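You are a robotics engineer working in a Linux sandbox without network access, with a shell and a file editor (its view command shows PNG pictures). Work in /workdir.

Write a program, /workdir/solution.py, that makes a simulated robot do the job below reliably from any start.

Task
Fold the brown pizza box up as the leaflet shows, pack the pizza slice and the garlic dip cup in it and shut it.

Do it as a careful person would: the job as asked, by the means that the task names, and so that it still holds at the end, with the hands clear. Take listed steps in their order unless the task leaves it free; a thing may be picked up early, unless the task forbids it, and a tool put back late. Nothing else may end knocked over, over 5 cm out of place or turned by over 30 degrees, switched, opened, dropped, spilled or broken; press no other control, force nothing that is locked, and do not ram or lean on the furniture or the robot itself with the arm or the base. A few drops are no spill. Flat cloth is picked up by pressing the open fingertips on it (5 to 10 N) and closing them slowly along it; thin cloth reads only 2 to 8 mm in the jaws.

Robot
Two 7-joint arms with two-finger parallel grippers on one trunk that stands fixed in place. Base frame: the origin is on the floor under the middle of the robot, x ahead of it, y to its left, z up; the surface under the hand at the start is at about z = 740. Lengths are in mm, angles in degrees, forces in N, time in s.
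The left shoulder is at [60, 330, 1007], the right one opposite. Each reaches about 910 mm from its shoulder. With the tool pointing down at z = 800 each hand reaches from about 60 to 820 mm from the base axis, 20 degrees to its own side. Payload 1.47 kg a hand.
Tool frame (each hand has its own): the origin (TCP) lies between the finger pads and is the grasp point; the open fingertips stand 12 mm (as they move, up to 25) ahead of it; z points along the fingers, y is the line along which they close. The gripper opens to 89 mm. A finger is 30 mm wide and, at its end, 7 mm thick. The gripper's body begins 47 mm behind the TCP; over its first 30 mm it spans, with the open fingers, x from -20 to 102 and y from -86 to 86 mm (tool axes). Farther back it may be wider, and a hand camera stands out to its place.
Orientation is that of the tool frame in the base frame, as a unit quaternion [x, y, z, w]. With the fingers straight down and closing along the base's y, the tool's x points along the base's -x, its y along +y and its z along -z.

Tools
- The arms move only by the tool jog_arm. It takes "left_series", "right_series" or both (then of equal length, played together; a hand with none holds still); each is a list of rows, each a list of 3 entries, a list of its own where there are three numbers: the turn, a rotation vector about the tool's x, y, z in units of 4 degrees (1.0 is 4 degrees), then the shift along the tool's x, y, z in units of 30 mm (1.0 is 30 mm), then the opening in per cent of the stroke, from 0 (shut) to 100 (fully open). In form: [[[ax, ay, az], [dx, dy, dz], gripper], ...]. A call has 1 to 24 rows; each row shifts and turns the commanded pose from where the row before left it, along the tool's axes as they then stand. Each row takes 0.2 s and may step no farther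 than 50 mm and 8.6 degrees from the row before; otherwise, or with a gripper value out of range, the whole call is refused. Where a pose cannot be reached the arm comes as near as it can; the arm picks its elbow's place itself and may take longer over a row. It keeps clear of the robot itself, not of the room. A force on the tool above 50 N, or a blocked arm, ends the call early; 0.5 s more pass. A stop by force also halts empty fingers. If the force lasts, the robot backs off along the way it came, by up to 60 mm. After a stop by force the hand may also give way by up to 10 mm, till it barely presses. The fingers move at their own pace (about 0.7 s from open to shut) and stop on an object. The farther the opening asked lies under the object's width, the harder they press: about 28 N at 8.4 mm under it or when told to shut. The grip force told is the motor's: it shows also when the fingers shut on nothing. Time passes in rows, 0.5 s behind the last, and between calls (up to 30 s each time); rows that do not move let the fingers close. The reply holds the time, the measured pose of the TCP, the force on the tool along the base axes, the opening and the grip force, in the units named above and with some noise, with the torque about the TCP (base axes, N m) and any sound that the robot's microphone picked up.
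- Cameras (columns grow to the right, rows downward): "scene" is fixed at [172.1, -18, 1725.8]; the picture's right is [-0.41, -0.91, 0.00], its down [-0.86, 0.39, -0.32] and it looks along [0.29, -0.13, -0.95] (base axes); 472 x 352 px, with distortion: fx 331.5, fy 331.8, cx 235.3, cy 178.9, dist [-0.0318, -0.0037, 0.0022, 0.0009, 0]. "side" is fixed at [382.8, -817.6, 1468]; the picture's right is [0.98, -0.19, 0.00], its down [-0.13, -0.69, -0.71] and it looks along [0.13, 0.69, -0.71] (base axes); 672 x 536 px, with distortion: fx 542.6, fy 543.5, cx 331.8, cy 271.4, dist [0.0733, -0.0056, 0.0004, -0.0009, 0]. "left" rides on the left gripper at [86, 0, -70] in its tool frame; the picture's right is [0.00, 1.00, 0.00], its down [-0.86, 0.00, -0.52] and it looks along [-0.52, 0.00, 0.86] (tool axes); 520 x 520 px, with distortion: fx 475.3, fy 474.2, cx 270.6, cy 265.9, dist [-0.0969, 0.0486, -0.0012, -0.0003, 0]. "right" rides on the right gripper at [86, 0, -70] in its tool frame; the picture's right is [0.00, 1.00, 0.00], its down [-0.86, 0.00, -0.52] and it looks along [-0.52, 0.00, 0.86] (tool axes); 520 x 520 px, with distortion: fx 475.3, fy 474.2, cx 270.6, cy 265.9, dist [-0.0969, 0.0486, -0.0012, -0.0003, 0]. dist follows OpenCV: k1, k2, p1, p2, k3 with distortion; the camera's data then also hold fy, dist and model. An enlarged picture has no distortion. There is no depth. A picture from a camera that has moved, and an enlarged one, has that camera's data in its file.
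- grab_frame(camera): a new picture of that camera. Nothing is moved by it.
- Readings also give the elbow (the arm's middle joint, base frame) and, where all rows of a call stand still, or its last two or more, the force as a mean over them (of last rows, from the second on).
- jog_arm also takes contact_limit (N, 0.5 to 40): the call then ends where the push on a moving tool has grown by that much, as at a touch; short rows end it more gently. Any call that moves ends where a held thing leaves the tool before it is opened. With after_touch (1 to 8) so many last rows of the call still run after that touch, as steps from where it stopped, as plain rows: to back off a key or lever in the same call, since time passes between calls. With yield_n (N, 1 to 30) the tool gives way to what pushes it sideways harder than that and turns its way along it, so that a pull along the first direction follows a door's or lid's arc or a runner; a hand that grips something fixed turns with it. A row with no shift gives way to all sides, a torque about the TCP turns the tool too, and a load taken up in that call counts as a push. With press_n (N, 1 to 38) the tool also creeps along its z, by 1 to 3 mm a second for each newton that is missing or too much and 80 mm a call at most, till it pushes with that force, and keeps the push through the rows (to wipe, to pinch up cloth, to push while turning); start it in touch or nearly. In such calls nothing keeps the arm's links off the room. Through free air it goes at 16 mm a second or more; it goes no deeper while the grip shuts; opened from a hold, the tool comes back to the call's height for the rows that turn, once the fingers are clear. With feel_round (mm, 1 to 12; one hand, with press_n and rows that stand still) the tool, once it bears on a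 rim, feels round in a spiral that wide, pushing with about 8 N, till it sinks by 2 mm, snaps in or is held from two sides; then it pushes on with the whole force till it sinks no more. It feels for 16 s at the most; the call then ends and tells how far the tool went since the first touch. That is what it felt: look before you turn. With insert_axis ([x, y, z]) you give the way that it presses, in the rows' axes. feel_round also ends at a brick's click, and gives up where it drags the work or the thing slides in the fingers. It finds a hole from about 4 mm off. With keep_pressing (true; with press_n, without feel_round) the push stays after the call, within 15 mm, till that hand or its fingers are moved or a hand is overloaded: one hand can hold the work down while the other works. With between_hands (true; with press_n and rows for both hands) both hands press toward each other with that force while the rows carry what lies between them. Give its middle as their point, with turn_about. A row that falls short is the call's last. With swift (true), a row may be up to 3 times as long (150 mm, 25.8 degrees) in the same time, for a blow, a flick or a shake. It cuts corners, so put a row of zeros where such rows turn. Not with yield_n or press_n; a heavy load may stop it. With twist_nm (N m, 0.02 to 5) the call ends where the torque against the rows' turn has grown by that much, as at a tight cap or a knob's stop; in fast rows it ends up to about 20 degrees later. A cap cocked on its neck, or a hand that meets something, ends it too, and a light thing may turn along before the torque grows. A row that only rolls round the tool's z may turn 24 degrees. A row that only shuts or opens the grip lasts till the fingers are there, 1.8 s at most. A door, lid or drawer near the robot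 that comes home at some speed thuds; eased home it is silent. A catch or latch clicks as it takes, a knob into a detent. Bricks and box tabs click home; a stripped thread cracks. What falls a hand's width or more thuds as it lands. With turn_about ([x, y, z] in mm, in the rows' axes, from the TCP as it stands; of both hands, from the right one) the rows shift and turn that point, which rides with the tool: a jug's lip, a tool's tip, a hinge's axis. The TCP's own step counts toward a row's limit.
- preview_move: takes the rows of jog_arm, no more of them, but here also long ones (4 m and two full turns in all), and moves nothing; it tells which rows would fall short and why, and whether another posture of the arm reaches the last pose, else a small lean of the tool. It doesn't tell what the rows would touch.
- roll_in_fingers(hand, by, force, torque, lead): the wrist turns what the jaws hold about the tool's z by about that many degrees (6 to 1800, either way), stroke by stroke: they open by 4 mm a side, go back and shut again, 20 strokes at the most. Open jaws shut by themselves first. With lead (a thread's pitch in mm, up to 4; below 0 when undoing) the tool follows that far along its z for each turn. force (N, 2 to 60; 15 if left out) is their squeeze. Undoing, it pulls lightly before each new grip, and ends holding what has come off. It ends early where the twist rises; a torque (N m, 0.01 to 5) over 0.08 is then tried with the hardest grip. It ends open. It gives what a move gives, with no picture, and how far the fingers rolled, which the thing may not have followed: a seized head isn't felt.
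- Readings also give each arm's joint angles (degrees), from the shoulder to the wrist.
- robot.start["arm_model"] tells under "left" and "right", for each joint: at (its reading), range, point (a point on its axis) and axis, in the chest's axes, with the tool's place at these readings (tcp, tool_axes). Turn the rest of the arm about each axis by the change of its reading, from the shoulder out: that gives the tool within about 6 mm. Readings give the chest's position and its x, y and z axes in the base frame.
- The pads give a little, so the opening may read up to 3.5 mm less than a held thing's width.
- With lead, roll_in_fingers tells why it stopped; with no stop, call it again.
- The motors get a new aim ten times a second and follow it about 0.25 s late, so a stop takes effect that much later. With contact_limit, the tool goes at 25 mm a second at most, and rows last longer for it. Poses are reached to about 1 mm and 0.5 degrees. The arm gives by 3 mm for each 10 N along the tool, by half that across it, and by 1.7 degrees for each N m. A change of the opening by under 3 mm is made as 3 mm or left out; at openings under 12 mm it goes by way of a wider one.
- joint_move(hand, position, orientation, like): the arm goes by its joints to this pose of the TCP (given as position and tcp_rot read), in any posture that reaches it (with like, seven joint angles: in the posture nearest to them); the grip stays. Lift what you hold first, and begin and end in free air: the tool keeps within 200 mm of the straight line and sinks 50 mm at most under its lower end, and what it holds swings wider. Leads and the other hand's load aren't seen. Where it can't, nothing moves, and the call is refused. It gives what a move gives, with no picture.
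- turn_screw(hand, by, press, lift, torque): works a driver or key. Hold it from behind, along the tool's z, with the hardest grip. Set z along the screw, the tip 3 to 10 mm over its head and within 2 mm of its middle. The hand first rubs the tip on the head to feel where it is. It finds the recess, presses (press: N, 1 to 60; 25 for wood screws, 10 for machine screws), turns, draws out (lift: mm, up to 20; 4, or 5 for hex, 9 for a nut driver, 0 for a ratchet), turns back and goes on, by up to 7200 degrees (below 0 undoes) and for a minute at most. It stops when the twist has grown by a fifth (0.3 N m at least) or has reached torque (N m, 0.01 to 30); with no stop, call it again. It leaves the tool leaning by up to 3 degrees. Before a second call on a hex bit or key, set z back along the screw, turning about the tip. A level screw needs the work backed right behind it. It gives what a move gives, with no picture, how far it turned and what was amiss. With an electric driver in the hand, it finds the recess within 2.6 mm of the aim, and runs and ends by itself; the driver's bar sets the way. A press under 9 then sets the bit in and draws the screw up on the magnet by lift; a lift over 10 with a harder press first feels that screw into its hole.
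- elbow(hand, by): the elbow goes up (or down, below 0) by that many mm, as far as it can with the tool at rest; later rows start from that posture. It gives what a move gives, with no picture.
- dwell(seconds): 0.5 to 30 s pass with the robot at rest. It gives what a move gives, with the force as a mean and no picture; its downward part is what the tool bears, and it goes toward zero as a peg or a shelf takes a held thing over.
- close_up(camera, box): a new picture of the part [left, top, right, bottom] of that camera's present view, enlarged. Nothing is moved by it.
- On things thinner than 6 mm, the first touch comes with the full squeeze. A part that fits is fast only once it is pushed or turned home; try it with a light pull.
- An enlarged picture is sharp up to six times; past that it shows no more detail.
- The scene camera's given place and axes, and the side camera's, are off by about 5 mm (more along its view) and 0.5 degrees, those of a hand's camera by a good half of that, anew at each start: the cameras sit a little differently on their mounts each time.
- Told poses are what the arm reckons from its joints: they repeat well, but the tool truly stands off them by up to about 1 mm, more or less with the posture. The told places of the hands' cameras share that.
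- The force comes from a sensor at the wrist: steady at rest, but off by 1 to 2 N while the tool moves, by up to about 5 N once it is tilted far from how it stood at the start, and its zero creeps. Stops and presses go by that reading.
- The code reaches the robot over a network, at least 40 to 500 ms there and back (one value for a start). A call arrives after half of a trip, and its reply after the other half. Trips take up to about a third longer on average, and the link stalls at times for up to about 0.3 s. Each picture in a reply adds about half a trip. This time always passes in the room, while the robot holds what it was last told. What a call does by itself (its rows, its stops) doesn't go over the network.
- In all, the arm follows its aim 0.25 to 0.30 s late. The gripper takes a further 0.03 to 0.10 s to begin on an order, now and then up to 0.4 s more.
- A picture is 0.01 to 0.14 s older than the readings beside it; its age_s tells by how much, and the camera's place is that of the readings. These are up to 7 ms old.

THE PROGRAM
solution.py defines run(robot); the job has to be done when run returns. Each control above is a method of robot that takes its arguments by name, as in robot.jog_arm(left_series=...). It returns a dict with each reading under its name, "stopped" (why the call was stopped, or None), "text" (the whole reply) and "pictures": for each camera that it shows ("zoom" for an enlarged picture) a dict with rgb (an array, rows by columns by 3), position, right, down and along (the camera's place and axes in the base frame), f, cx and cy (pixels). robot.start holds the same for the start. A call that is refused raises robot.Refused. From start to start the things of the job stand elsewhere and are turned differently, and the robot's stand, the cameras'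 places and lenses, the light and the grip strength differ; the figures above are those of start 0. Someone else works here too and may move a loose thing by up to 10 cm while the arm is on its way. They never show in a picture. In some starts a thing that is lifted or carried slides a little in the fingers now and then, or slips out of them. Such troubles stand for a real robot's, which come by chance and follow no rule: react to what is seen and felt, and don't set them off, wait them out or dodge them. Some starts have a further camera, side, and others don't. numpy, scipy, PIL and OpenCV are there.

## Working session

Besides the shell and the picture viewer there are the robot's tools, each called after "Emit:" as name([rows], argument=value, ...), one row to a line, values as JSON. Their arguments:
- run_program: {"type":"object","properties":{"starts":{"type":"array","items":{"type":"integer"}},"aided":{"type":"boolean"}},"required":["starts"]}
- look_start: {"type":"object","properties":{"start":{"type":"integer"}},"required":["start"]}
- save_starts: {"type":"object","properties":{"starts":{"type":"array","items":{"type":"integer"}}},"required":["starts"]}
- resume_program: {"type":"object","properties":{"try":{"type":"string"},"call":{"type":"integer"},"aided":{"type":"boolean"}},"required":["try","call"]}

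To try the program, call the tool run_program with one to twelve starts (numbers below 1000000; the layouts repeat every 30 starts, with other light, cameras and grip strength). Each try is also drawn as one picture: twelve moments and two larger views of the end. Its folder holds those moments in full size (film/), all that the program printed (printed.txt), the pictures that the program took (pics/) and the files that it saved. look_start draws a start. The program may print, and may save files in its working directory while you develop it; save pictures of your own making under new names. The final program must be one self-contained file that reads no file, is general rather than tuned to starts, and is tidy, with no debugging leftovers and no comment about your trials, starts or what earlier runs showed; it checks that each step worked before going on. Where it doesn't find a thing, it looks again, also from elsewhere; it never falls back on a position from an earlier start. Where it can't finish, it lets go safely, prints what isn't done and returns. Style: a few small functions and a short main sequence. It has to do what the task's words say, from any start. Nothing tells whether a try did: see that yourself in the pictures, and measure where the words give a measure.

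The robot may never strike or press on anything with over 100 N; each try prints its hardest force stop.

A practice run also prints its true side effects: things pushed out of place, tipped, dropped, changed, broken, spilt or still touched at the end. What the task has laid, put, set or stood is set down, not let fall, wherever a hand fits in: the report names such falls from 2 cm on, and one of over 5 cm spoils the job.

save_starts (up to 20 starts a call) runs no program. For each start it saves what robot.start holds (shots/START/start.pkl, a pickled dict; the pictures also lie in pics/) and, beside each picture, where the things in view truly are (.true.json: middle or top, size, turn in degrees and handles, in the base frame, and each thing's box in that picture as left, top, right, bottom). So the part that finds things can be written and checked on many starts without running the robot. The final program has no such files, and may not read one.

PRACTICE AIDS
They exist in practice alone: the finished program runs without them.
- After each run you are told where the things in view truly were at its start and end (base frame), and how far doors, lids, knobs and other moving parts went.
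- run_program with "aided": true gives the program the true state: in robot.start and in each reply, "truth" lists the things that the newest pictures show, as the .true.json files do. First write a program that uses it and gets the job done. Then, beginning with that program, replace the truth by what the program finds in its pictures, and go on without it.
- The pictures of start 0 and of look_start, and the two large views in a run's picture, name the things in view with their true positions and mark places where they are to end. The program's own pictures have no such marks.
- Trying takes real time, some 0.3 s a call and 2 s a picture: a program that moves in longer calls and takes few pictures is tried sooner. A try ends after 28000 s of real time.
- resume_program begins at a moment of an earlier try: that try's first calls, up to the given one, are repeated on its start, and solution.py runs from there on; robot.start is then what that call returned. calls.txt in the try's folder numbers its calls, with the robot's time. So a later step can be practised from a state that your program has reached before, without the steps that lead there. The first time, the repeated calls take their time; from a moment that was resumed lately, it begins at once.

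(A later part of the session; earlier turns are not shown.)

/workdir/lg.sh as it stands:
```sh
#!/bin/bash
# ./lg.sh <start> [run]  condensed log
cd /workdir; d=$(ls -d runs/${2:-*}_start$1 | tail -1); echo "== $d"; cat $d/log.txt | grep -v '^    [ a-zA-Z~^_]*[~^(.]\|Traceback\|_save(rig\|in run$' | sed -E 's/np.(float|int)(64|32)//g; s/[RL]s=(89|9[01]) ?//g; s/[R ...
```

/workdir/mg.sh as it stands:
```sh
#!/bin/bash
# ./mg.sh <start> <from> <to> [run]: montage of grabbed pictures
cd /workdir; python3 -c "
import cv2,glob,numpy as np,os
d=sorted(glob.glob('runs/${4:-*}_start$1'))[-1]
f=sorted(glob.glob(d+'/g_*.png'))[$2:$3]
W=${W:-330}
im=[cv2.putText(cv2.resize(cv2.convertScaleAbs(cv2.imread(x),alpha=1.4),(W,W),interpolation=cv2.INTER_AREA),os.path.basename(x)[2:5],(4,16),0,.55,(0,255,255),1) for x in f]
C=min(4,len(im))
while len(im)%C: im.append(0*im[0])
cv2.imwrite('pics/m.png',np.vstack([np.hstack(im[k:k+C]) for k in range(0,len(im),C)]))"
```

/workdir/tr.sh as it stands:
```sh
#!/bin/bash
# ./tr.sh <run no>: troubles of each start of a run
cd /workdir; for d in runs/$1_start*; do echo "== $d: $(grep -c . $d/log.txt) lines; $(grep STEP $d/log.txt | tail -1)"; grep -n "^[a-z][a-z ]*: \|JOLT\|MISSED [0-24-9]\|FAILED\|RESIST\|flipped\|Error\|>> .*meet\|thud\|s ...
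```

Emit:
run_program(starts=[31,33,34,35,36,38,39,41], aided=true)

```text
start 31: the program ran to its end; ended at 870 s after 434 calls; force stops 0; side effects: none; picture: runs/077_start31/film.png
truly, at the start (base frame, mm): brown pizza box middle [450.0, -114.0, 741.0], turned 177.0 degrees; pizza slice middle [629.0, 47.0, 750.0], turned 40.0 degrees; brown pizza box inside top [449.0, -116.0, 743.0], turned 177.0 degrees; garlic dip cup middle [530.0, 166.0, 752.0], turned -55.0 degrees; brown pizza box inner wall middle [459.0, 56.0, 741.0], turned to 0.0 degrees (shut 90.0, open 0.0); brown pizza box wall top middle [457.0, 29.0, 741.0], turned to -0.0 degrees (shut 90.0, open 0.0); brown pizza box front wall middle [456.0, 2.0, 741.0], turned to -0.0 degrees (shut 90.0, open 0.0); brown pizza box back wall middle [443.0, -229.0, 741.0], turned to -0.0 degrees (shut 90.0, open 0.0); brown pizza box left front ear middle [566.0, -2.0, 741.0], turned to -0.0 degrees (shut 90.0, open 0.0); brown pizza box right back ear middle [333.0, -223.0, 741.0], turned to 0.0 degrees (shut 90.0, open 0.0); brown pizza box right front ear middle [345.0, 9.0, 741.0], turned to -0.0 degrees (shut 90.0, open 0.0); brown pizza box right side middle [339.0, -108.0, 741.0], turned to 0.0 degrees (shut 90.0, open 0.0); brown pizza box left back ear middle [554.0, -235.0, 741.0], turned to 0.0 degrees (shut 90.0, open 0.0); brown pizza box left side middle [560.0, -120.0, 741.0], turned to 0.0 degrees (shut 90.0, open 0.0); brown pizza box lid middle [437.0, -340.0, 741.0], turned to 0.0 degrees (shut 90.0, open 0.0); brown pizza box right lid wing middle [337.0, -338.0, 741.0], turned to 0.0 degrees (shut 90.0, open 0.0)
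truly, at the end (base frame, mm): brown pizza box middle [434.0, -119.0, 741.0], turned -180.0 degrees; pizza slice middle [403.0, -126.0, 753.0], turned 1.0 degrees; brown pizza box inside top [434.0, -121.0, 743.0], turned -180.0 degrees; garlic dip cup middle [474.0, -123.0, 755.0], turned -16.0 degrees; brown pizza box wall top middle [433.0, -30.0, 790.0], turned to 80.7 degrees (shut 90.0, open 0.0); brown pizza box front wall middle [433.0, -27.0, 766.0], turned to 89.5 degrees (shut 90.0, open 0.0); brown pizza box inner wall middle [433.0, -34.0, 767.0], turned to 98.4 degrees (shut 90.0, open 0.0); brown pizza box lid flap middle [433.0, -39.0, 763.0], turned to 85.1 degrees (shut 90.0, open 0.0); brown pizza box right front ear middle [376.0, -31.0, 765.0], turned to 89.6 degrees (shut 90.0, open 0.0); brown pizza box left front ear middle [491.0, -30.0, 766.0], turned to 89.6 degrees (shut 90.0, open 0.0); brown pizza box lid middle [434.0, -126.0, 786.0], turned to 94.6 degrees (shut 90.0, open 0.0); brown pizza box right lid wing middle [354.0, -124.0, 767.0], turned to 96.3 degrees (shut 90.0, open 0.0); brown pizza box right side middle [348.0, -119.0, 766.0], turned to 90.5 degrees (shut 90.0, open 0.0); brown pizza box left lid wing middle [514.0, -123.0, 767.0], turned to 95.6 degrees (shut 90.0, open 0.0); brown pizza box left side middle [520.0, -118.0, 766.0], turned to 89.6 degrees (shut 90.0, open 0.0); brown pizza box back wall middle [434.0, -212.0, 766.0], turned to 87.5 degrees (shut 90.0, open 0.0)
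truly, parts that move: brown pizza box inner wall turns from 90 (shut) to 0 (open) degrees: 0 at the start, -4.7 to 110.2 on the way, 98.4 at the end; brown pizza box wall top turns from 90 (shut) to 0 (open) degrees: -0 at the start, -0 to 97.4 on the way, 80.7 at the end; brown pizza box front wall turns from 90 (shut) to 0 (open) degrees: -0 at the start, -0.1 to 90.5 on the way, 89.5 at the end; brown pizza box back wall turns from 90 (shut) to 0 (open) degrees: -0 at the start, -0.1 to 90.5 on the way, 87.5 at the end; brown pizza box left front ear turns from 90 (shut) to 0 (open) degrees: -0 at the start, -30 to 146.6 on the way, 89.6 at the end; brown pizza box right back ear turns from 90 (shut) to 0 (open) degrees: 0 at the start, -65.6 to 150 on the way, 89.5 at the end; brown pizza box right front ear turns from 90 (shut) to 0 (open) degrees: -0 at the start, -65.6 to 144.5 on the way, 89.6 at the end; brown pizza box right side turns from 90 (shut) to 0 (open) degrees: 0 at the start, 0 to 156.9 on the way, 90.5 at the end

start 33: the program ran to its end; ended at 857 s after 460 calls; force stops 0; side effects: none; picture: runs/077_start33/film.png
truly, at the start (base frame, mm): brown pizza box middle [522.0, -240.0, 741.0], turned -168.0 degrees; pizza slice middle [549.0, 148.0, 750.0], turned -11.0 degrees; brown pizza box inside top [522.0, -242.0, 743.0], turned -168.0 degrees; garlic dip cup middle [389.0, 4.0, 752.0], turned -54.0 degrees; brown pizza box inner wall middle [486.0, -74.0, 741.0], turned to 0.0 degrees (shut 90.0, open 0.0); brown pizza box wall top middle [491.0, -100.0, 741.0], turned to -0.0 degrees (shut 90.0, open 0.0); brown pizza box front wall middle [497.0, -127.0, 741.0], turned to -0.0 degrees (shut 90.0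, open 0.0); brown pizza box right side middle [413.0, -263.0, 741.0], turned to 0.0 degrees (shut 90.0, open 0.0); brown pizza box left front ear middle [605.0, -102.0, 741.0], turned to -0.0 degrees (shut 90.0, open 0.0); brown pizza box right front ear middle [389.0, -148.0, 741.0], turned to -0.0 degrees (shut 90.0, open 0.0); brown pizza box right back ear middle [438.0, -376.0, 741.0], turned to 0.0 degrees (shut 90.0, open 0.0); brown pizza box back wall middle [546.0, -353.0, 741.0], turned to -0.0 degrees (shut 90.0, open 0.0); brown pizza box left side middle [630.0, -217.0, 741.0], turned to 0.0 degrees (shut 90.0, open 0.0); brown pizza box right lid wing middle [472.0, -485.0, 741.0], turned to 0.0 degrees (shut 90.0, open 0.0); brown pizza box left back ear middle [654.0, -329.0, 741.0], turned to 0.0 degrees (shut 90.0, open 0.0); brown pizza box lid middle [569.0, -461.0, 741.0], turned to 0.0 degrees (shut 90.0, open 0.0)
truly, at the end (base frame, mm): brown pizza box middle [450.0, -136.0, 741.0], turned -180.0 degrees; pizza slice middle [419.0, -143.0, 753.0], turned 1.0 degrees; brown pizza box inside top [450.0, -138.0, 743.0], turned -180.0 degrees; garlic dip cup middle [488.0, -142.0, 755.0], turned 11.0 degrees; brown pizza box wall top middle [449.0, -48.0, 790.0], turned to 81.9 degrees (shut 90.0, open 0.0); brown pizza box front wall middle [449.0, -44.0, 766.0], turned to 89.5 degrees (shut 90.0, open 0.0); brown pizza box inner wall middle [449.0, -52.0, 767.0], turned to 97.2 degrees (shut 90.0, open 0.0); brown pizza box lid flap middle [449.0, -56.0, 763.0], turned to 85.1 degrees (shut 90.0, open 0.0); brown pizza box right front ear middle [392.0, -48.0, 765.0], turned to 89.6 degrees (shut 90.0, open 0.0); brown pizza box left front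 ear middle [506.0, -47.0, 766.0], turned to 89.6 degrees (shut 90.0, open 0.0); brown pizza box lid middle [450.0, -143.0, 786.0], turned to 94.6 degrees (shut 90.0, open 0.0); brown pizza box right side middle [364.0, -137.0, 766.0], turned to 90.8 degrees (shut 90.0, open 0.0); brown pizza box right lid wing middle [369.0, -141.0, 767.0], turned to 94.9 degrees (shut 90.0, open 0.0); brown pizza box left lid wing middle [530.0, -140.0, 767.0], turned to 94.0 degrees (shut 90.0, open 0.0); brown pizza box left side middle [536.0, -136.0, 766.0], turned to 89.6 degrees (shut 90.0, open 0.0); brown pizza box back wall middle [450.0, -229.0, 766.0], turned to 87.5 degrees (shut 90.0, open 0.0)
truly, parts that move: brown pizza box inner wall turns from 90 (shut) to 0 (open) degrees: 0 at the start, -0.5 to 108.1 on the way, 97.2 at the end; brown pizza box wall top turns from 90 (shut) to 0 (open) degrees: -0 at the start, -0.2 to 97.3 on the way, 81.9 at the end; brown pizza box front wall turns from 90 (shut) to 0 (open) degrees: -0 at the start, -0.1 to 90.5 on the way, 89.5 at the end; brown pizza box right side turns from 90 (shut) to 0 (open) degrees: 0 at the start, 0 to 157.3 on the way, 90.8 at the end; brown pizza box left front ear turns from 90 (shut) to 0 (open) degrees: -0 at the start, -37 to 144.5 on the way, 89.6 at the end; brown pizza box right front ear turns from 90 (shut) to 0 (open) degrees: -0 at the start, -67.2 to 144.5 on the way, 89.6 at the end; brown pizza box right back ear turns from 90 (shut) to 0 (open) degrees: 0 at the start, -67.1 to 151.7 on the way, 89.5 at the end; brown pizza box back wall turns from 90 (shut) to 0 (open) degrees: -0 at the start, -2.3 to 90.5 on the way, 87.5 at the end

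start 34: the program ran to its end; ended at 317 s after 166 calls; force stops 0; side effects: none; picture: runs/077_start34/film.png
truly, at the start (base frame, mm): brown pizza box middle [471.0, -180.0, 741.0], turned 167.0 degrees; pizza slice middle [548.0, 257.0, 750.0], turned 53.0 degrees; brown pizza box inside top [471.0, -182.0, 743.0], turned 167.0 degrees; garlic dip cup middle [502.0, 82.0, 752.0], turned -70.0 degrees; brown pizza box inner wall middle [509.0, -14.0, 741.0], turned to 0.0 degrees (shut 90.0, open 0.0); brown pizza box right side middle [363.0, -156.0, 741.0], turned to 0.0 degrees (shut 90.0, open 0.0); brown pizza box back wall middle [446.0, -293.0, 741.0], turned to -0.0 degrees (shut 90.0, open 0.0); brown pizza box wall top middle [503.0, -40.0, 741.0], turned to -0.0 degrees (shut 90.0, open 0.0); brown pizza box right front ear middle [389.0, -41.0, 741.0], turned to -0.0 degrees (shut 90.0, open 0.0); brown pizza box right back ear middle [338.0, -268.0, 741.0], turned to 0.0 degrees (shut 90.0, open 0.0); brown pizza box front wall middle [497.0, -67.0, 741.0], turned to -0.0 degrees (shut 90.0, open 0.0); brown pizza box left side middle [579.0, -204.0, 741.0], turned to 0.0 degrees (shut 90.0, open 0.0); brown pizza box left back ear middle [554.0, -316.0, 741.0], turned to 0.0 degrees (shut 90.0, open 0.0); brown pizza box lid middle [422.0, -401.0, 741.0], turned to 0.0 degrees (shut 90.0, open 0.0); brown pizza box left front ear middle [605.0, -90.0, 741.0], turned to -0.0 degrees (shut 90.0, open 0.0); brown pizza box right lid wing middle [323.0, -382.0, 741.0], turned to 0.0 degrees (shut 90.0, open 0.0)
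truly, at the end (base frame, mm): brown pizza box middle [458.0, -121.0, 741.0], turned 179.0 degrees; pizza slice middle [548.0, 257.0, 750.0], turned 53.0 degrees; brown pizza box inside top [458.0, -122.0, 743.0], turned 179.0 degrees; garlic dip cup middle [499.0, 95.0, 752.0], turned -79.0 degrees; brown pizza box back wall middle [455.0, -236.0, 741.0], turned to 0.0 degrees (shut 90.0, open 0.0); brown pizza box right side middle [372.0, -119.0, 766.0], turned to 91.6 degrees (shut 90.0, open 0.0); brown pizza box right back ear middle [355.0, -229.0, 766.0], turned to -32.3 degrees (shut 90.0, open 0.0); brown pizza box left back ear middle [551.0, -236.0, 765.0], turned to -17.8 degrees (shut 90.0, open 0.0); brown pizza box left side middle [545.0, -122.0, 766.0], turned to 88.0 degrees (shut 90.0, open 0.0); brown pizza box lid middle [453.0, -347.0, 741.0], turned to -0.0 degrees (shut 90.0, open 0.0); brown pizza box front wall middle [461.0, -5.0, 742.0], turned to 0.0 degrees (shut 90.0, open 0.0); brown pizza box right front ear middle [359.0, -5.0, 766.0], turned to -32.3 degrees (shut 90.0, open 0.0); brown pizza box right lid wing middle [352.0, -348.0, 742.0], turned to 0.5 degrees (shut 90.0, open 0.0); brown pizza box left front ear middle [557.0, -7.0, 765.0], turned to -17.8 degrees (shut 90.0, open 0.0); brown pizza box left lid wing middle [554.0, -352.0, 742.0], turned to 0.1 degrees (shut 90.0, open 0.0); brown pizza box inner wall middle [462.0, 50.0, 742.0], turned to -0.0 degrees (shut 90.0, open 0.0)
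truly, parts that move: brown pizza box inner wall turns from 90 (shut) to 0 (open) degrees: 0 at the start, 0 to 0 on the way, -0 at the end; brown pizza box right side turns from 90 (shut) to 0 (open) degrees: 0 at the start, 0 to 155.8 on the way, 91.6 at the end; brown pizza box back wall turns from 90 (shut) to 0 (open) degrees: -0 at the start, -0.1 to 0.2 on the way, 0 at the end; brown pizza box wall top turns from 90 (shut) to 0 (open) degrees: -0 at the start, -0 to 1 on the way, 0.8 at the end; brown pizza box right front ear turns from 90 (shut) to 0 (open) degrees: -0 at the start, -62.4 to 0.1 on the way, -32.3 at the end; brown pizza box right back ear turns from 90 (shut) to 0 (open) degrees: 0 at the start, -62.3 to 0 on the way, -32.3 at the end; brown pizza box front wall turns from 90 (shut) to 0 (open) degrees: -0 at the start, -0.1 to -0 on the way, 0 at the end; brown pizza box left side turns from 90 (shut) to 0 (open) degrees: 0 at the start, 0 to 149.9 on the way, 88 at the end

start 35: the program ran to its end; ended at 898 s after 434 calls; force stops 0; side effects: none; picture: runs/077_start35/film.png
truly, at the start (base frame, mm): brown pizza box middle [492.0, -248.0, 741.0], turned 173.0 degrees; pizza slice middle [702.0, 68.0, 750.0], turned 36.0 degrees; brown pizza box inside top [491.0, -250.0, 743.0], turned 173.0 degrees; garlic dip cup middle [407.0, 78.0, 752.0], turned -64.0 degrees; brown pizza box left side middle [601.0, -261.0, 741.0], turned to 0.0 degrees (shut 90.0, open 0.0); brown pizza box left back ear middle [588.0, -376.0, 741.0], turned to 0.0 degrees (shut 90.0, open 0.0); brown pizza box back wall middle [478.0, -363.0, 741.0], turned to -0.0 degrees (shut 90.0, open 0.0); brown pizza box front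 wall middle [505.0, -133.0, 741.0], turned to -0.0 degrees (shut 90.0, open 0.0); brown pizza box left front ear middle [615.0, -145.0, 741.0], turned to -0.0 degrees (shut 90.0, open 0.0); brown pizza box right side middle [382.0, -235.0, 741.0], turned to 0.0 degrees (shut 90.0, open 0.0); brown pizza box right back ear middle [368.0, -350.0, 741.0], turned to 0.0 degrees (shut 90.0, open 0.0); brown pizza box wall top middle [509.0, -106.0, 741.0], turned to -0.0 degrees (shut 90.0, open 0.0); brown pizza box left lid wing middle [564.0, -488.0, 741.0], turned to 0.0 degrees (shut 90.0, open 0.0); brown pizza box lid middle [465.0, -473.0, 741.0], turned to 0.0 degrees (shut 90.0, open 0.0); brown pizza box inner wall middle [512.0, -79.0, 741.0], turned to 0.0 degrees (shut 90.0, open 0.0); brown pizza box right front ear middle [396.0, -119.0, 741.0], turned to -0.0 degrees (shut 90.0, open 0.0)
truly, at the end (base frame, mm): brown pizza box middle [462.0, -115.0, 741.0], turned -179.0 degrees; pizza slice middle [429.0, -121.0, 753.0], turned 1.0 degrees; brown pizza box inside top [462.0, -117.0, 743.0], turned -179.0 degrees; garlic dip cup middle [494.0, -122.0, 755.0], turned -8.0 degrees; brown pizza box wall top middle [460.0, -27.0, 790.0], turned to 82.0 degrees (shut 90.0, open 0.0); brown pizza box front wall middle [460.0, -24.0, 766.0], turned to 89.5 degrees (shut 90.0, open 0.0); brown pizza box inner wall middle [460.0, -31.0, 767.0], turned to 97.1 degrees (shut 90.0, open 0.0); brown pizza box lid flap middle [460.0, -35.0, 763.0], turned to 85.1 degrees (shut 90.0, open 0.0); brown pizza box left front ear middle [517.0, -26.0, 765.0], turned to 89.6 degrees (shut 90.0, open 0.0); brown pizza box right front ear middle [403.0, -28.0, 765.0],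 turned to 89.6 degrees (shut 90.0, open 0.0); brown pizza box lid middle [462.0, -122.0, 786.0], turned to 94.6 degrees (shut 90.0, open 0.0); brown pizza box right side middle [376.0, -117.0, 766.0], turned to 91.0 degrees (shut 90.0, open 0.0); brown pizza box right lid wing middle [381.0, -121.0, 767.0], turned to 93.8 degrees (shut 90.0, open 0.0); brown pizza box left lid wing middle [542.0, -118.0, 767.0], turned to 94.7 degrees (shut 90.0, open 0.0); brown pizza box left side middle [548.0, -114.0, 766.0], turned to 90.2 degrees (shut 90.0, open 0.0); brown pizza box back wall middle [463.0, -208.0, 766.0], turned to 87.5 degrees (shut 90.0, open 0.0)
truly, parts that move: brown pizza box left side turns from 90 (shut) to 0 (open) degrees: 0 at the start, 0 to 150.8 on the way, 90.2 at the end; brown pizza box left back ear turns from 90 (shut) to 0 (open) degrees: 0 at the start, -44.2 to 150.7 on the way, 89.4 at the end; brown pizza box back wall turns from 90 (shut) to 0 (open) degrees: -0 at the start, -1.9 to 90.5 on the way, 87.5 at the end; brown pizza box front wall turns from 90 (shut) to 0 (open) degrees: -0 at the start, -0.2 to 90.6 on the way, 89.5 at the end; brown pizza box left front ear turns from 90 (shut) to 0 (open) degrees: -0 at the start, -44.3 to 146.1 on the way, 89.6 at the end; brown pizza box right side turns from 90 (shut) to 0 (open) degrees: 0 at the start, 0 to 156.3 on the way, 91 at the end; brown pizza box right back ear turns from 90 (shut) to 0 (open) degrees: 0 at the start, -63.8 to 153.1 on the way, 89.5 at the end; brown pizza box wall top turns from 90 (shut) to 0 (open) degrees: -0 at the start, -0 to 97.9 on the way, 82 at the end

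start 36: the program ran to its end; ended at 765 s after 408 calls; force stops 0; side effects: none; picture: runs/077_start36/film.png
truly, at the start (base frame, mm): brown pizza box middle [478.0, -62.0, 741.0], turned 173.0 degrees; pizza slice middle [576.0, 300.0, 750.0], turned 146.0 degrees; brown pizza box inside top [478.0, -64.0, 743.0], turned 173.0 degrees; garlic dip cup middle [412.0, 248.0, 752.0], turned -114.0 degrees; brown pizza box back wall middle [464.0, -177.0, 741.0], turned to -0.0 degrees (shut 90.0, open 0.0); brown pizza box right back ear middle [355.0, -164.0, 741.0], turned to 0.0 degrees (shut 90.0, open 0.0); brown pizza box right side middle [368.0, -49.0, 741.0], turned to 0.0 degrees (shut 90.0, open 0.0); brown pizza box left back ear middle [574.0, -189.0, 741.0], turned to 0.0 degrees (shut 90.0, open 0.0); brown pizza box lid middle [452.0, -287.0, 741.0], turned to 0.0 degrees (shut 90.0, open 0.0); brown pizza box left side middle [588.0, -75.0, 741.0], turned to 0.0 degrees (shut 90.0, open 0.0); brown pizza box right lid wing middle [351.0, -279.0, 741.0], turned to 0.0 degrees (shut 90.0, open 0.0); brown pizza box left lid wing middle [551.0, -302.0, 741.0], turned to 0.0 degrees (shut 90.0, open 0.0); brown pizza box front wall middle [491.0, 53.0, 741.0], turned to -0.0 degrees (shut 90.0, open 0.0); brown pizza box right front ear middle [382.0, 67.0, 741.0], turned to -0.0 degrees (shut 90.0, open 0.0); brown pizza box wall top middle [494.0, 80.0, 741.0], turned to -0.0 degrees (shut 90.0, open 0.0); brown pizza box left front ear middle [601.0, 42.0, 741.0], turned to -0.0 degrees (shut 90.0, open 0.0)
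truly, at the end (base frame, mm): brown pizza box middle [454.0, -128.0, 741.0], turned 179.0 degrees; pizza slice middle [424.0, -135.0, 753.0], turned 178.0 degrees; brown pizza box inside top [454.0, -130.0, 743.0], turned 179.0 degrees; brown pizza box wall top middle [456.0, -40.0, 790.0], turned to 81.6 degrees (shut 90.0, open 0.0); brown pizza box front wall middle [456.0, -36.0, 766.0], turned to 89.5 degrees (shut 90.0, open 0.0); brown pizza box inner wall middle [456.0, -43.0, 767.0], turned to 97.5 degrees (shut 90.0, open 0.0); brown pizza box lid flap middle [456.0, -48.0, 763.0], turned to 85.1 degrees (shut 90.0, open 0.0); brown pizza box left front ear middle [513.0, -41.0, 766.0], turned to 89.6 degrees (shut 90.0, open 0.0); brown pizza box right front ear middle [399.0, -38.0, 765.0], turned to 89.6 degrees (shut 90.0, open 0.0); brown pizza box lid middle [454.0, -135.0, 786.0], turned to 94.6 degrees (shut 90.0, open 0.0); brown pizza box right lid wing middle [374.0, -131.0, 767.0], turned to 95.2 degrees (shut 90.0, open 0.0); brown pizza box right side middle [368.0, -126.0, 766.0], turned to 91.0 degrees (shut 90.0, open 0.0); brown pizza box left lid wing middle [535.0, -134.0, 767.0], turned to 94.3 degrees (shut 90.0, open 0.0); brown pizza box left side middle [541.0, -130.0, 766.0], turned to 90.0 degrees (shut 90.0, open 0.0); brown pizza box back wall middle [452.0, -221.0, 766.0], turned to 87.5 degrees (shut 90.0, open 0.0); brown pizza box left back ear middle [512.0, -218.0, 765.0], turned to 89.4 degrees (shut 90.0, open 0.0)
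truly, parts that move: brown pizza box back wall turns from 90 (shut) to 0 (open) degrees: -0 at the start, -0.2 to 90.5 on the way, 87.5 at the end; brown pizza box right back ear turns from 90 (shut) to 0 (open) degrees: 0 at the start, -67.4 to 149.8 on the way, 89.5 at the end; brown pizza box right side turns from 90 (shut) to 0 (open) degrees: 0 at the start, 0 to 157.4 on the way, 91 at the end; brown pizza box left back ear turns from 90 (shut) to 0 (open) degrees: 0 at the start, -33.3 to 150.5 on the way, 89.4 at the end; brown pizza box lid turns from 90 (shut) to 0 (open) degrees: 0 at the start, -1.4 to 94.7 on the way, 94.6 at the end; brown pizza box left side turns from 90 (shut) to 0 (open) degrees: 0 at the start, 0 to 148.1 on the way, 90 at the end; brown pizza box right lid wing turns from 90 (shut) to 0 (open) degrees: 0 at the start, 0 to 162.1 on the way, 95.2 at the end; brown pizza box left lid wing turns from 90 (shut) to 0 (open) degrees: 0 at the start, 0 to 160.8 on the way, 94.3 at the end

start 38: the program ran to its end; ended at 798 s after 409 calls; force stops 0; side effects: none; picture: runs/077_start38/film.png
truly, at the start (base frame, mm): brown pizza box middle [514.0, -96.0, 741.0], turned -165.0 degrees; pizza slice middle [538.0, 156.0, 750.0], turned 108.0 degrees; brown pizza box inside top [515.0, -98.0, 743.0], turned -165.0 degrees; garlic dip cup middle [488.0, 259.0, 752.0], turned 175.0 degrees; brown pizza box right side middle [407.0, -124.0, 741.0], turned to 0.0 degrees (shut 90.0, open 0.0); brown pizza box right back ear middle [437.0, -236.0, 741.0], turned to 0.0 degrees (shut 90.0, open 0.0); brown pizza box inner wall middle [471.0, 68.0, 741.0], turned to 0.0 degrees (shut 90.0, open 0.0); brown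 pizza box back wall middle [544.0, -208.0, 741.0], turned to -0.0 degrees (shut 90.0, open 0.0); brown pizza box wall top middle [478.0, 42.0, 741.0], turned to -0.0 degrees (shut 90.0, open 0.0); brown pizza box right front ear middle [377.0, -11.0, 741.0], turned to -0.0 degrees (shut 90.0, open 0.0); brown pizza box front wall middle [485.0, 16.0, 741.0], turned to -0.0 degrees (shut 90.0, open 0.0); brown pizza box right lid wing middle [476.0, -344.0, 741.0], turned to 0.0 degrees (shut 90.0, open 0.0); brown pizza box left front ear middle [591.0, 46.0, 741.0], turned to -0.0 degrees (shut 90.0, open 0.0); brown pizza box lid middle [572.0, -315.0, 741.0], turned to 0.0 degrees (shut 90.0, open 0.0); brown pizza box left side middle [621.0, -68.0, 741.0], turned to 0.0 degrees (shut 90.0, open 0.0); brown pizza box left back ear middle [651.0, -179.0, 741.0], turned to 0.0 degrees (shut 90.0, open 0.0)
truly, at the end (base frame, mm): brown pizza box middle [520.0, -124.0, 741.0], turned -176.0 degrees; pizza slice middle [486.0, -133.0, 753.0], turned 4.0 degrees; brown pizza box inside top [520.0, -126.0, 743.0], turned -176.0 degrees; garlic dip cup middle [557.0, -128.0, 755.0], turned -151.0 degrees; brown pizza box wall top middle [514.0, -36.0, 790.0], turned to 81.7 degrees (shut 90.0, open 0.0); brown pizza box front wall middle [513.0, -33.0, 766.0], turned to 89.5 degrees (shut 90.0, open 0.0); brown pizza box inner wall middle [514.0, -40.0, 767.0], turned to 97.3 degrees (shut 90.0, open 0.0); brown pizza box lid flap middle [514.0, -45.0, 763.0], turned to 85.1 degrees (shut 90.0, open 0.0); brown pizza box right front ear middle [457.0, -40.0, 765.0], turned to 89.6 degrees (shut 90.0, open 0.0); brown pizza box left front ear middle [570.0, -32.0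, 765.0], turned to 89.6 degrees (shut 90.0, open 0.0); brown pizza box lid middle [521.0, -132.0, 786.0], turned to 94.7 degrees (shut 90.0, open 0.0); brown pizza box right side middle [434.0, -131.0, 766.0], turned to 90.9 degrees (shut 90.0, open 0.0); brown pizza box right lid wing middle [440.0, -135.0, 767.0], turned to 93.0 degrees (shut 90.0, open 0.0); brown pizza box left side middle [606.0, -118.0, 766.0], turned to 90.8 degrees (shut 90.0, open 0.0); brown pizza box left lid wing middle [601.0, -123.0, 767.0], turned to 92.9 degrees (shut 90.0, open 0.0); brown pizza box back wall middle [527.0, -217.0, 766.0], turned to 87.5 degrees (shut 90.0, open 0.0)
truly, parts that move: brown pizza box right side turns from 90 (shut) to 0 (open) degrees: 0 at the start, 0 to 155.7 on the way, 90.9 at the end; brown pizza box right back ear turns from 90 (shut) to 0 (open) degrees: 0 at the start, -61.9 to 153.6 on the way, 89.5 at the end; brown pizza box inner wall turns from 90 (shut) to 0 (open) degrees: 0 at the start, -4.1 to 110.1 on the way, 97.3 at the end; brown pizza box back wall turns from 90 (shut) to 0 (open) degrees: -0 at the start, -0.1 to 90.5 on the way, 87.5 at the end; brown pizza box wall top turns from 90 (shut) to 0 (open) degrees: -0 at the start, -0.4 to 97.5 on the way, 81.7 at the end; brown pizza box right front ear turns from 90 (shut) to 0 (open) degrees: -0 at the start, -62 to 145.7 on the way, 89.6 at the end; brown pizza box front wall turns from 90 (shut) to 0 (open) degrees: -0 at the start, -0.1 to 90.5 on the way, 89.5 at the end; brown pizza box right lid wing turns from 90 (shut) to 0 (open) degrees: 0 at the start, 0 to 158.5 on the way, 93 at the end

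start 39: the program ran to its end; ended at 949 s after 433 calls; force stops 0; side effects: none; picture: runs/077_start39/film.png
truly, at the start (base frame, mm): brown pizza box middle [532.0, -98.0, 741.0], turned 156.0 degrees; pizza slice middle [679.0, 131.0, 750.0], turned -132.0 degrees; brown pizza box inside top [531.0, -100.0, 743.0], turned 156.0 degrees; garlic dip cup middle [510.0, 240.0, 752.0], turned 73.0 degrees; brown pizza box right back ear middle [384.0, -159.0, 741.0], turned to 0.0 degrees (shut 90.0, open 0.0); brown pizza box back wall middle [485.0, -204.0, 741.0], turned to -0.0 degrees (shut 90.0, open 0.0); brown pizza box right front ear middle [479.0, 54.0, 741.0], turned to -0.0 degrees (shut 90.0, open 0.0); brown pizza box right lid wing middle [347.0, -267.0, 741.0], turned to 0.0 degrees (shut 90.0, open 0.0); brown pizza box lid middle [440.0, -305.0, 741.0], turned to 0.0 degrees (shut 90.0, open 0.0); brown pizza box inner wall middle [601.0, 57.0, 741.0], turned to 0.0 degrees (shut 90.0, open 0.0); brown pizza box right side middle [431.0, -53.0, 741.0], turned to 0.0 degrees (shut 90.0, open 0.0); brown pizza box wall top middle [590.0, 33.0, 741.0], turned to -0.0 degrees (shut 90.0, open 0.0); brown pizza box left back ear middle [586.0, -248.0, 741.0], turned to 0.0 degrees (shut 90.0, open 0.0); brown pizza box left lid wing middle [531.0, -349.0, 741.0], turned to 0.0 degrees (shut 90.0, open 0.0); brown pizza box lid flap middle [397.0, -402.0, 741.0], turned to 0.0 degrees (shut 90.0, open 0.0); brown pizza box front wall middle [579.0, 8.0, 741.0], turned to -0.0 degrees (shut 90.0, open 0.0)
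truly, at the end (base frame, mm): brown pizza box middle [518.0, -120.0, 741.0], turned 178.0 degrees; pizza slice middle [486.0, -124.0, 753.0], turned 178.0 degrees; brown pizza box inside top [517.0, -122.0, 743.0], turned 178.0 degrees; garlic dip cup middle [551.0, -129.0, 755.0], turned 103.0 degrees; brown pizza box wall top middle [520.0, -32.0, 790.0], turned to 81.3 degrees (shut 90.0, open 0.0); brown pizza box front wall middle [520.0, -28.0, 766.0], turned to 89.5 degrees (shut 90.0, open 0.0); brown pizza box inner wall middle [520.0, -35.0, 767.0], turned to 97.8 degrees (shut 90.0, open 0.0); brown pizza box lid flap middle [520.0, -40.0, 763.0], turned to 85.1 degrees (shut 90.0, open 0.0); brown pizza box left front ear middle [578.0, -33.0, 766.0], turned to 89.6 degrees (shut 90.0, open 0.0); brown pizza box right front ear middle [463.0, -30.0, 765.0], turned to 89.6 degrees (shut 90.0, open 0.0); brown pizza box lid middle [517.0, -127.0, 786.0], turned to 94.6 degrees (shut 90.0, open 0.0); brown pizza box left lid wing middle [597.0, -127.0, 767.0], turned to 95.7 degrees (shut 90.0, open 0.0); brown pizza box left side middle [604.0, -123.0, 766.0], turned to 89.6 degrees (shut 90.0, open 0.0); brown pizza box right lid wing middle [437.0, -122.0, 767.0], turned to 94.5 degrees (shut 90.0, open 0.0); brown pizza box right side middle [431.0, -117.0, 766.0], turned to 90.6 degrees (shut 90.0, open 0.0); brown pizza box back wall middle [515.0, -213.0, 766.0], turned to 87.5 degrees (shut 90.0, open 0.0)
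truly, parts that move: brown pizza box right back ear turns from 90 (shut) to 0 (open) degrees: 0 at the start, -63.9 to 150.9 on the way, 89.5 at the end; brown pizza box back wall turns from 90 (shut) to 0 (open) degrees: -0 at the start, -0.1 to 90.5 on the way, 87.5 at the end; brown pizza box right front ear turns from 90 (shut) to 0 (open) degrees: -0 at the start, -64 to 145.3 on the way, 89.6 at the end; brown pizza box right lid wing turns from 90 (shut) to 0 (open) degrees: 0 at the start, 0 to 159.9 on the way, 94.5 at the end; brown pizza box lid turns from 90 (shut) to 0 (open) degrees: 0 at the start, -1.5 to 94.7 on the way, 94.6 at the end; brown pizza box inner wall turns from 90 (shut) to 0 (open) degrees: 0 at the start, -0.1 to 110.2 on the way, 97.8 at the end; brown pizza box right side turns from 90 (shut) to 0 (open) degrees: 0 at the start, 0 to 156.3 on the way, 90.6 at the end; brown pizza box wall top turns from 90 (shut) to 0 (open) degrees: -0 at the start, -0.2 to 98 on the way, 81.3 at the end

start 41: the program ran to its end; ended at 801 s after 433 calls; force stops 0; side effects: none; picture: runs/077_start41/film.png
truly, at the start (base frame, mm): brown pizza box middle [503.0, -161.0, 741.0], turned 166.0 degrees; pizza slice middle [543.0, 119.0, 750.0], turned 180.0 degrees; brown pizza box inside top [503.0, -162.0, 743.0], turned 166.0 degrees; garlic dip cup middle [413.0, 119.0, 752.0], turned 175.0 degrees; brown pizza box left back ear middle [584.0, -299.0, 741.0], turned to 0.0 degrees (shut 90.0, open 0.0); brown pizza box back wall middle [476.0, -273.0, 741.0], turned to -0.0 degrees (shut 90.0, open 0.0); brown pizza box left lid wing middle [547.0, -407.0, 741.0], turned to 0.0 degrees (shut 90.0, open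 0.0); brown pizza box left side middle [611.0, -187.0, 741.0], turned to 0.0 degrees (shut 90.0, open 0.0); pizza box leaflet middle [782.0, -176.0, 873.0], turned -78.0 degrees; brown pizza box lid middle [450.0, -381.0, 741.0], turned to 0.0 degrees (shut 90.0, open 0.0); brown pizza box right back ear middle [369.0, -247.0, 741.0], turned to 0.0 degrees (shut 90.0, open 0.0); brown pizza box right lid wing middle [352.0, -360.0, 741.0], turned to 0.0 degrees (shut 90.0, open 0.0); brown pizza box left front ear middle [638.0, -72.0, 741.0], turned to -0.0 degrees (shut 90.0, open 0.0); brown pizza box lid flap middle [425.0, -484.0, 741.0], turned to 0.0 degrees (shut 90.0, open 0.0); brown pizza box right side middle [396.0, -135.0, 741.0], turned to 0.0 degrees (shut 90.0, open 0.0); brown pizza box front wall middle [530.0, -48.0, 741.0], turned to -0.0 degrees (shut 90.0, open 0.0)
truly, at the end (base frame, mm): brown pizza box middle [456.0, -116.0, 741.0], turned -179.0 degrees; pizza slice middle [423.0, -123.0, 753.0], turned -179.0 degrees; brown pizza box inside top [456.0, -118.0, 743.0], turned -179.0 degrees; garlic dip cup middle [492.0, -121.0, 755.0], turned -134.0 degrees; brown pizza box wall top middle [455.0, -28.0, 790.0], turned to 80.9 degrees (shut 90.0, open 0.0); brown pizza box front wall middle [455.0, -24.0, 766.0], turned to 89.5 degrees (shut 90.0, open 0.0); brown pizza box inner wall middle [455.0, -31.0, 767.0], turned to 98.1 degrees (shut 90.0, open 0.0); brown pizza box lid flap middle [455.0, -36.0, 763.0], turned to 85.1 degrees (shut 90.0, open 0.0); brown pizza box right front ear middle [398.0, -28.0, 765.0], turned to 89.6 degrees (shut 90.0, open 0.0); brown pizza box left front ear middle [513.0, -27.0, 766.0], turned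 to 89.6 degrees (shut 90.0, open 0.0); brown pizza box lid middle [456.0, -123.0, 786.0], turned to 94.6 degrees (shut 90.0, open 0.0); brown pizza box right side middle [370.0, -117.0, 766.0], turned to 90.4 degrees (shut 90.0, open 0.0); brown pizza box right lid wing middle [375.0, -121.0, 767.0], turned to 94.5 degrees (shut 90.0, open 0.0); brown pizza box left lid wing middle [536.0, -120.0, 767.0], turned to 94.9 degrees (shut 90.0, open 0.0); brown pizza box left side middle [543.0, -115.0, 766.0], turned to 89.6 degrees (shut 90.0, open 0.0); brown pizza box back wall middle [457.0, -209.0, 766.0], turned to 87.5 degrees (shut 90.0, open 0.0)
truly, parts that move: brown pizza box left back ear turns from 90 (shut) to 0 (open) degrees: 0 at the start, -39.1 to 150.1 on the way, 89.4 at the end; brown pizza box back wall turns from 90 (shut) to 0 (open) degrees: -0 at the start, -0.5 to 90.5 on the way, 87.5 at the end; brown pizza box left lid wing turns from 90 (shut) to 0 (open) degrees: 0 at the start, 0 to 161.7 on the way, 94.9 at the end; brown pizza box left side turns from 90 (shut) to 0 (open) degrees: 0 at the start, 0 to 149.4 on the way, 89.6 at the end; brown pizza box lid turns from 90 (shut) to 0 (open) degrees: 0 at the start, -1.4 to 94.7 on the way, 94.6 at the end; brown pizza box right back ear turns from 90 (shut) to 0 (open) degrees: 0 at the start, -62.2 to 150.7 on the way, 89.4 at the end; brown pizza box right lid wing turns from 90 (shut) to 0 (open) degrees: 0 at the start, 0 to 160.9 on the way, 94.5 at the end; brown pizza box left front ear turns from 90 (shut) to 0 (open) degrees: -0 at the start, -39.1 to 145.8 on the way, 89.6 at the end
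```

```bash
cd /workdir; W=150 ./tr.sh 077; for d in runs/077_start*; do grep -h "^up  .* L p" $d/log.txt | cut -c1-130; done
```

```text
== runs/077_start31: 238 lines; STEP 18  #434 t=870 at [ 433.2 -118.9] 0
197:MISSED 5   #354 t=708 box[  0.7 -12.2] yaw-0.3 tilt30 | Rs=91 Ls=89 fw=90 wt=81 iw=98 Rbe=86 Lbe=85 bw=30 Rw=96 Lw=96 fl=68
237:end [-0.1 -0.1] #433 t=868 box[ 0.8 -0.1] yaw-0.4 | Rfe=90 Lfe=90 fw=90 wt=81 iw=98 Rbe=90 Lbe=89 bw=88 lid=95 Rw=96 Lw=96 fl=85
== runs/077_start33: 247 lines; STEP 18  #460 t=857 at [ 449.1 -135.8] 1
246:end [-0.1 -0.1] #459 t=855 box[ 0.9 -0.2] yaw-0.6 | Rfe=90 Lfe=90 fw=90 wt=82 iw=97 Rbe=90 Lbe=89 bw=88 lid=95 Rw=95 Lw=94 fl=85
== runs/077_start34: 72 lines; STEP 4 near front ear #101 t=194 at [ 458.7 -123.2] -1
55:MISSED 0   #112 t=216 box[0.2 1.2] yaw0.5 | Rs=92 Ls=88 Lfe=-18 wt=1 Rbe=-32 Lbe=-18
56:MISSED 0   #114 t=218 box[0.2 1.2] yaw0.5 | Rs=92 Ls=88 Rfe=-32 Lfe=-18 wt=1 Rbe=-32 Lbe=-18
57:near front ear: the box is not where it was
61:MISSED 0   #135 t=258 box[ 2.1 -0.2] yaw0.4 | Rs=92 Ls=88 Rfe=-32 wt=1 Rbe=-32 Lbe=-18
62:MISSED 0   #137 t=261 box[ 2.1 -0.2] yaw0.4 | Rs=92 Ls=88 Rfe=-32 Lfe=-18 wt=1 Rbe=-32 Lbe=-18
63:near front ear: the box is not where it was
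68:MISSED 0   #159 t=304 box[ 1.9 -0.2] yaw0.4 | Rs=92 Ls=88 Rfe=-32 wt=1 Rbe=-32 Lbe=-18
69:MISSED 0   #161 t=307 box[ 1.9 -0.2] yaw0.4 | Rs=92 Ls=88 Rfe=-32 Lfe=-18 wt=1 Rbe=-32 Lbe=-18
70:near front ear: the box is not where it was
72:FAILED 4
== runs/077_start35: 240 lines; STEP 18  #434 t=898 at [ 461.3 -116.1] 1
239:end [-0.1 -0.1] #433 t=895 box[0.8 1.1] yaw0.2 | Rfe=90 Lfe=90 fw=90 wt=82 iw=97 Rbe=90 Lbe=89 bw=88 lid=95 Rw=94 Lw=95 fl=85
== runs/077_start36: 231 lines; STEP 18  #408 t=765 at [ 455.1 -128.8] -1
230:end [-0.1 -0.1] #407 t=763 box[-1.1  0.8] yaw0.5 | Rfe=90 Lfe=90 fw=90 wt=82 iw=98 Rbe=90 Lbe=89 bw=88 lid=95 Rw=95 Lw=94 fl=85
== runs/077_start38: 234 lines; STEP 18  #409 t=798 at [ 518.  -124.5] 4
233:end [-0.1 -0.1] #408 t=796 box[2.  0.3] yaw-0.2 | Rfe=90 Lfe=90 fw=90 wt=82 iw=97 Rbe=90 Lbe=90 bw=88 lid=95 Rw=93 Lw=93 fl=85
== runs/077_start39: 238 lines; STEP 18  #433 t=949 at [ 518.  -120.7] -2
237:end [-0.1 -0.1] #432 t=946 box[-0.   0.6] yaw-0.1 | Rfe=90 Lfe=90 fw=90 wt=81 iw=98 Rbe=90 Lbe=89 bw=88 lid=95 Rw=94 Lw=96 fl=85
== runs/077_start41: 241 lines; STEP 18  #433 t=800 at [ 454.7 -116.1] 1
240:end [-0.1 -0.1] #432 t=797 box[1.3 0.1] yaw0.2 | Rfe=90 Lfe=90 fw=90 wt=81 iw=98 Rbe=89 Lbe=89 bw=88 lid=95 Rw=94 Lw=95 fl=85
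up         L p[-6.8 79.4 81. ] e[-0.6 -0.1  1.5] F[-2.7  3.5  3.8] g3.3 | Rs=86 Ls=82 Rfe=89 Lfe=89 fw=87 wt=29 iw=-5 Rbe=-34 Lbe=
up         L p[-6.2 80.4 82.3] e[-0.   0.9  2.1] F[-1.4  3.3  3. ] g3.1 | Rs=87 Ls=84 Rfe=89 Lfe=89 fw=85 wt=26 Rbe=-35 Lbe=-16
up         L p[-6.4 81.3 81.4] e[-0.2  1.7  0.9] F[-0.8  3.5  2. ] g3.2 | Rs=87 Ls=85 Rfe=89 Lfe=89 fw=86 wt=27 iw=-3 Rbe=-33 Lbe=
up         L p[-6.8 79.1 81.8] e[-0.6 -0.4  2.2] F[-0.8  2.4  4.3] g3.2 | Rs=87 Ls=84 Rfe=89 Lfe=89 fw=86 wt=29 iw=-5 Rbe=-35 Lbe=
up         L p[-5.8 79.5 81. ] e[ 0.4 -0.   1.3] F[-0.2  3.4  2. ] g3.0 | Rs=86 Ls=84 Rfe=89 Lfe=89 fw=86 wt=28 iw=-4 Rbe=-32 Lbe=
up         L p[-6.5 81.7 81. ] e[-0.2  2.2  0.6] F[-1.4  3.3  2.2] g3.2 | Rs=87 Ls=84 Rfe=89 Lfe=89 fw=86 wt=25 Rbe=-34 Lbe=-12
up         L p[-7.2 80.4 83.5] e[-1.   0.8  4. ] F[-2.2  3.7  5.5] g3.2 | Rs=85 Ls=84 Rfe=89 Lfe=88 fw=83 wt=32 iw=-5 Rbe=-32 Lbe=
```

```bash
cd /workdir; ./lg.sh 34 077 | grep -v "^ z=\|^ 1[0-9][0-9] " | cut -c1-150 | head -50; ls runs/077_start34/g_*.png | tr '\n' ' ' | sed 's/runs.077_start34.//g'; W=400 ./mg.sh 34 -12 -4 077
```

```text
== runs/077_start34
STEP 0 make room #0 t=0 at [450. -115.] 0
survey 96 #8 t=11 box[4.8 -4.2] yaw-0.2 | 
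place ((19.75), (450), (-120), 0, (20.0))
locate 110 #10 t=18 box[1.6 -3.2] yaw-0.2 | 
press L p[0.6 127.5 29.6] F[-2.7 1.6 9.6] g50.8 R p[-0.2 -263.2 29.8] F[-1.3 0.3 8.8] g50.5 | 
slid L p[-68.9 182. 30.] F[2.9 -3.6 6.8] g49.9 R p[35.7 -190.3 29.7] F[-0.7 -0.6 7.9] g50.5 | wt=1 Rw=1
slid #25 t=49 box[10.7 -13.6] yaw-4.2 | wt=1 Rw=1
survey 104 #33 t=61 box[4. -4.5] yaw0.5 | 
place ((19.75), (450), (-120), 0, (20.0))
STEP 1 calibrate the cameras #33 t=61 at [456.1 -116.4] -1
calib 289 {'left': array([-0., -0., -0., -0., -0., -0.]), 'right': array([0.7, 1.6, 0.9, -0.3, 0.1, -0.1])} #42 t=77 box[0.8 0.8] yaw0.4 | wt=1 Rw=1
STEP 2 near side wall #42 t=77 at [459.1 -121.8] -1
hold L p[-1.9 39.5 30.1] F[3.7 -0.4 29.1] g38.9 | wt=1
hold L p[-3. 38.9 29.8] F[5.2 -0.1 33.3] g39.7 | wt=1
locate 44 #50 t=96 box[0.6 0.8] yaw0.4 | wt=1 Rw=1
 standing 49
 lift z0=-0.3 at=-1.8 F0=[-0.6 -0. 0.2] F=[-17.3 -0.1 3.8]
released #61 t=117 box[1.6 0.9] yaw0.4 | Rs=12 wt=1
edge R p[-88.6 -22.7 21.1] F[-1.2 -0.5 0.2] g88.7 | Rs=12 wt=1
hook R p[-60.3 -22.4 55.] e[-2.1 0.3 0.7] F[-7.3 -0.1 4.3] g89.3 | Rs=68 wt=1
bent R p[-4.2 -21.9 38.3] e[-1.5 0.3 2.4] F[-5.1 -0.4 7.2] g89.3 | Rs=156 wt=1 
locate 44 #74 t=143 box[0.3 0.8] yaw0.3 | Rs=92 wt=1 
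 standing 93
STEP 3 far side wall #74 t=143 at [459.7 -122.8] -1
hold L p[-2.5 40.2 29.8] F[-4.1 0.5 33.4] g38.3 | Rs=92 wt=1 
locate 43 #77 t=147 box[1.4 0.7] yaw0.3 | Rs=92 wt=1 
 standing 49
 lift z0=-0.5 at=-0.9 F0=[-0.7 -0.1 0.6] F=[16.2 -0.1 1.4]
released #88 t=168 box[0.4 0.7] yaw0.3 | Rs=92 Ls=12 wt=1 
edge R p[88.8 -22.6 21.8] F[1.3 -0.2 0.5] g88.7 | Rs=92 Ls=13 wt=1 
hook R p[60.9 -22.1 56.] e[2.5 0.5 1.] F[4.3 -0.6 2.1] g88.7 | Rs=92 Ls=68 wt=1 
bent R p[6.6 -21.3 41.1] e[4. 0.9 5.2] F[1.7 0. 10.9] g89.3 | Rs=92 Ls=150 wt=1 
locate 43 #101 t=194 box[1.2 1.3] yaw0.5 | Rs=92 Ls=88 wt=1 
 standing 88
STEP 4 near front ear #101 t=194 at [458.7 -123.2] -1
hold R p[-1.1 -66.7 28.8] F[-2. -1. 35.9] g46.1 | Rs=92 Ls=88 wt=1 
MISSED 0 #112 t=216 box[0.2 1.2] yaw0.5 | Rs=92 Ls=88 wt=1 
MISSED 0 #114 t=218 box[0.2 1.2] yaw0.5 | Rs=92 Ls=88 wt=1 
near front ear: the box is not where it was
TROUBLE #114 t=218 box[0.2 1.2] yaw0.5 | Rs=92 Ls=88 wt=1 
survey 86 #128 t=240 box[1.1 -0.2] yaw0.4 | 
hold R p[-0.2 -67.9 28.4] F[-1.3 0.4 36.2] g46.7 | Rs=92 Ls=88 wt=1 
MISSED 0 #135 t=258 box[2.1 -0.2] yaw0.4 | Rs=92 Ls=88 wt=1 
MISSED 0 #137 t=261 box[2.1 -0.2] yaw0.4 | Rs=92 Ls=88 wt=1 
near front ear: the box is not where it was
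TROUBLE #137 t=261 box[2.1 -0.2] yaw0.4 | Rs=92 Ls=88 wt=1 
survey 86 #151 t=284 box[1.9 -0.2] yaw0.4 | 
hold R p[-0.7 -67. 28.7] F[-2.2 1.2 36.4] g46.7 | Rs=92 Ls=88 wt=1 
hold R p[-1.5 -67. 28.4] F[-0.9 -0.7 36.1] g46.7 | Rs=92 Ls=88 wt=1 
g_007.png g_008.png g_010.png g_025.png g_032.png g_033.png g_035.png g_036.png g_038.png g_039.png g_041.png g_042.png g_050.png g_074.png g_077.png g_101.png g_112.png g_114.png g_127.png g_128.png g_135.png g_137.png g_150.png g_151.png g_159.png g_161.png 
```

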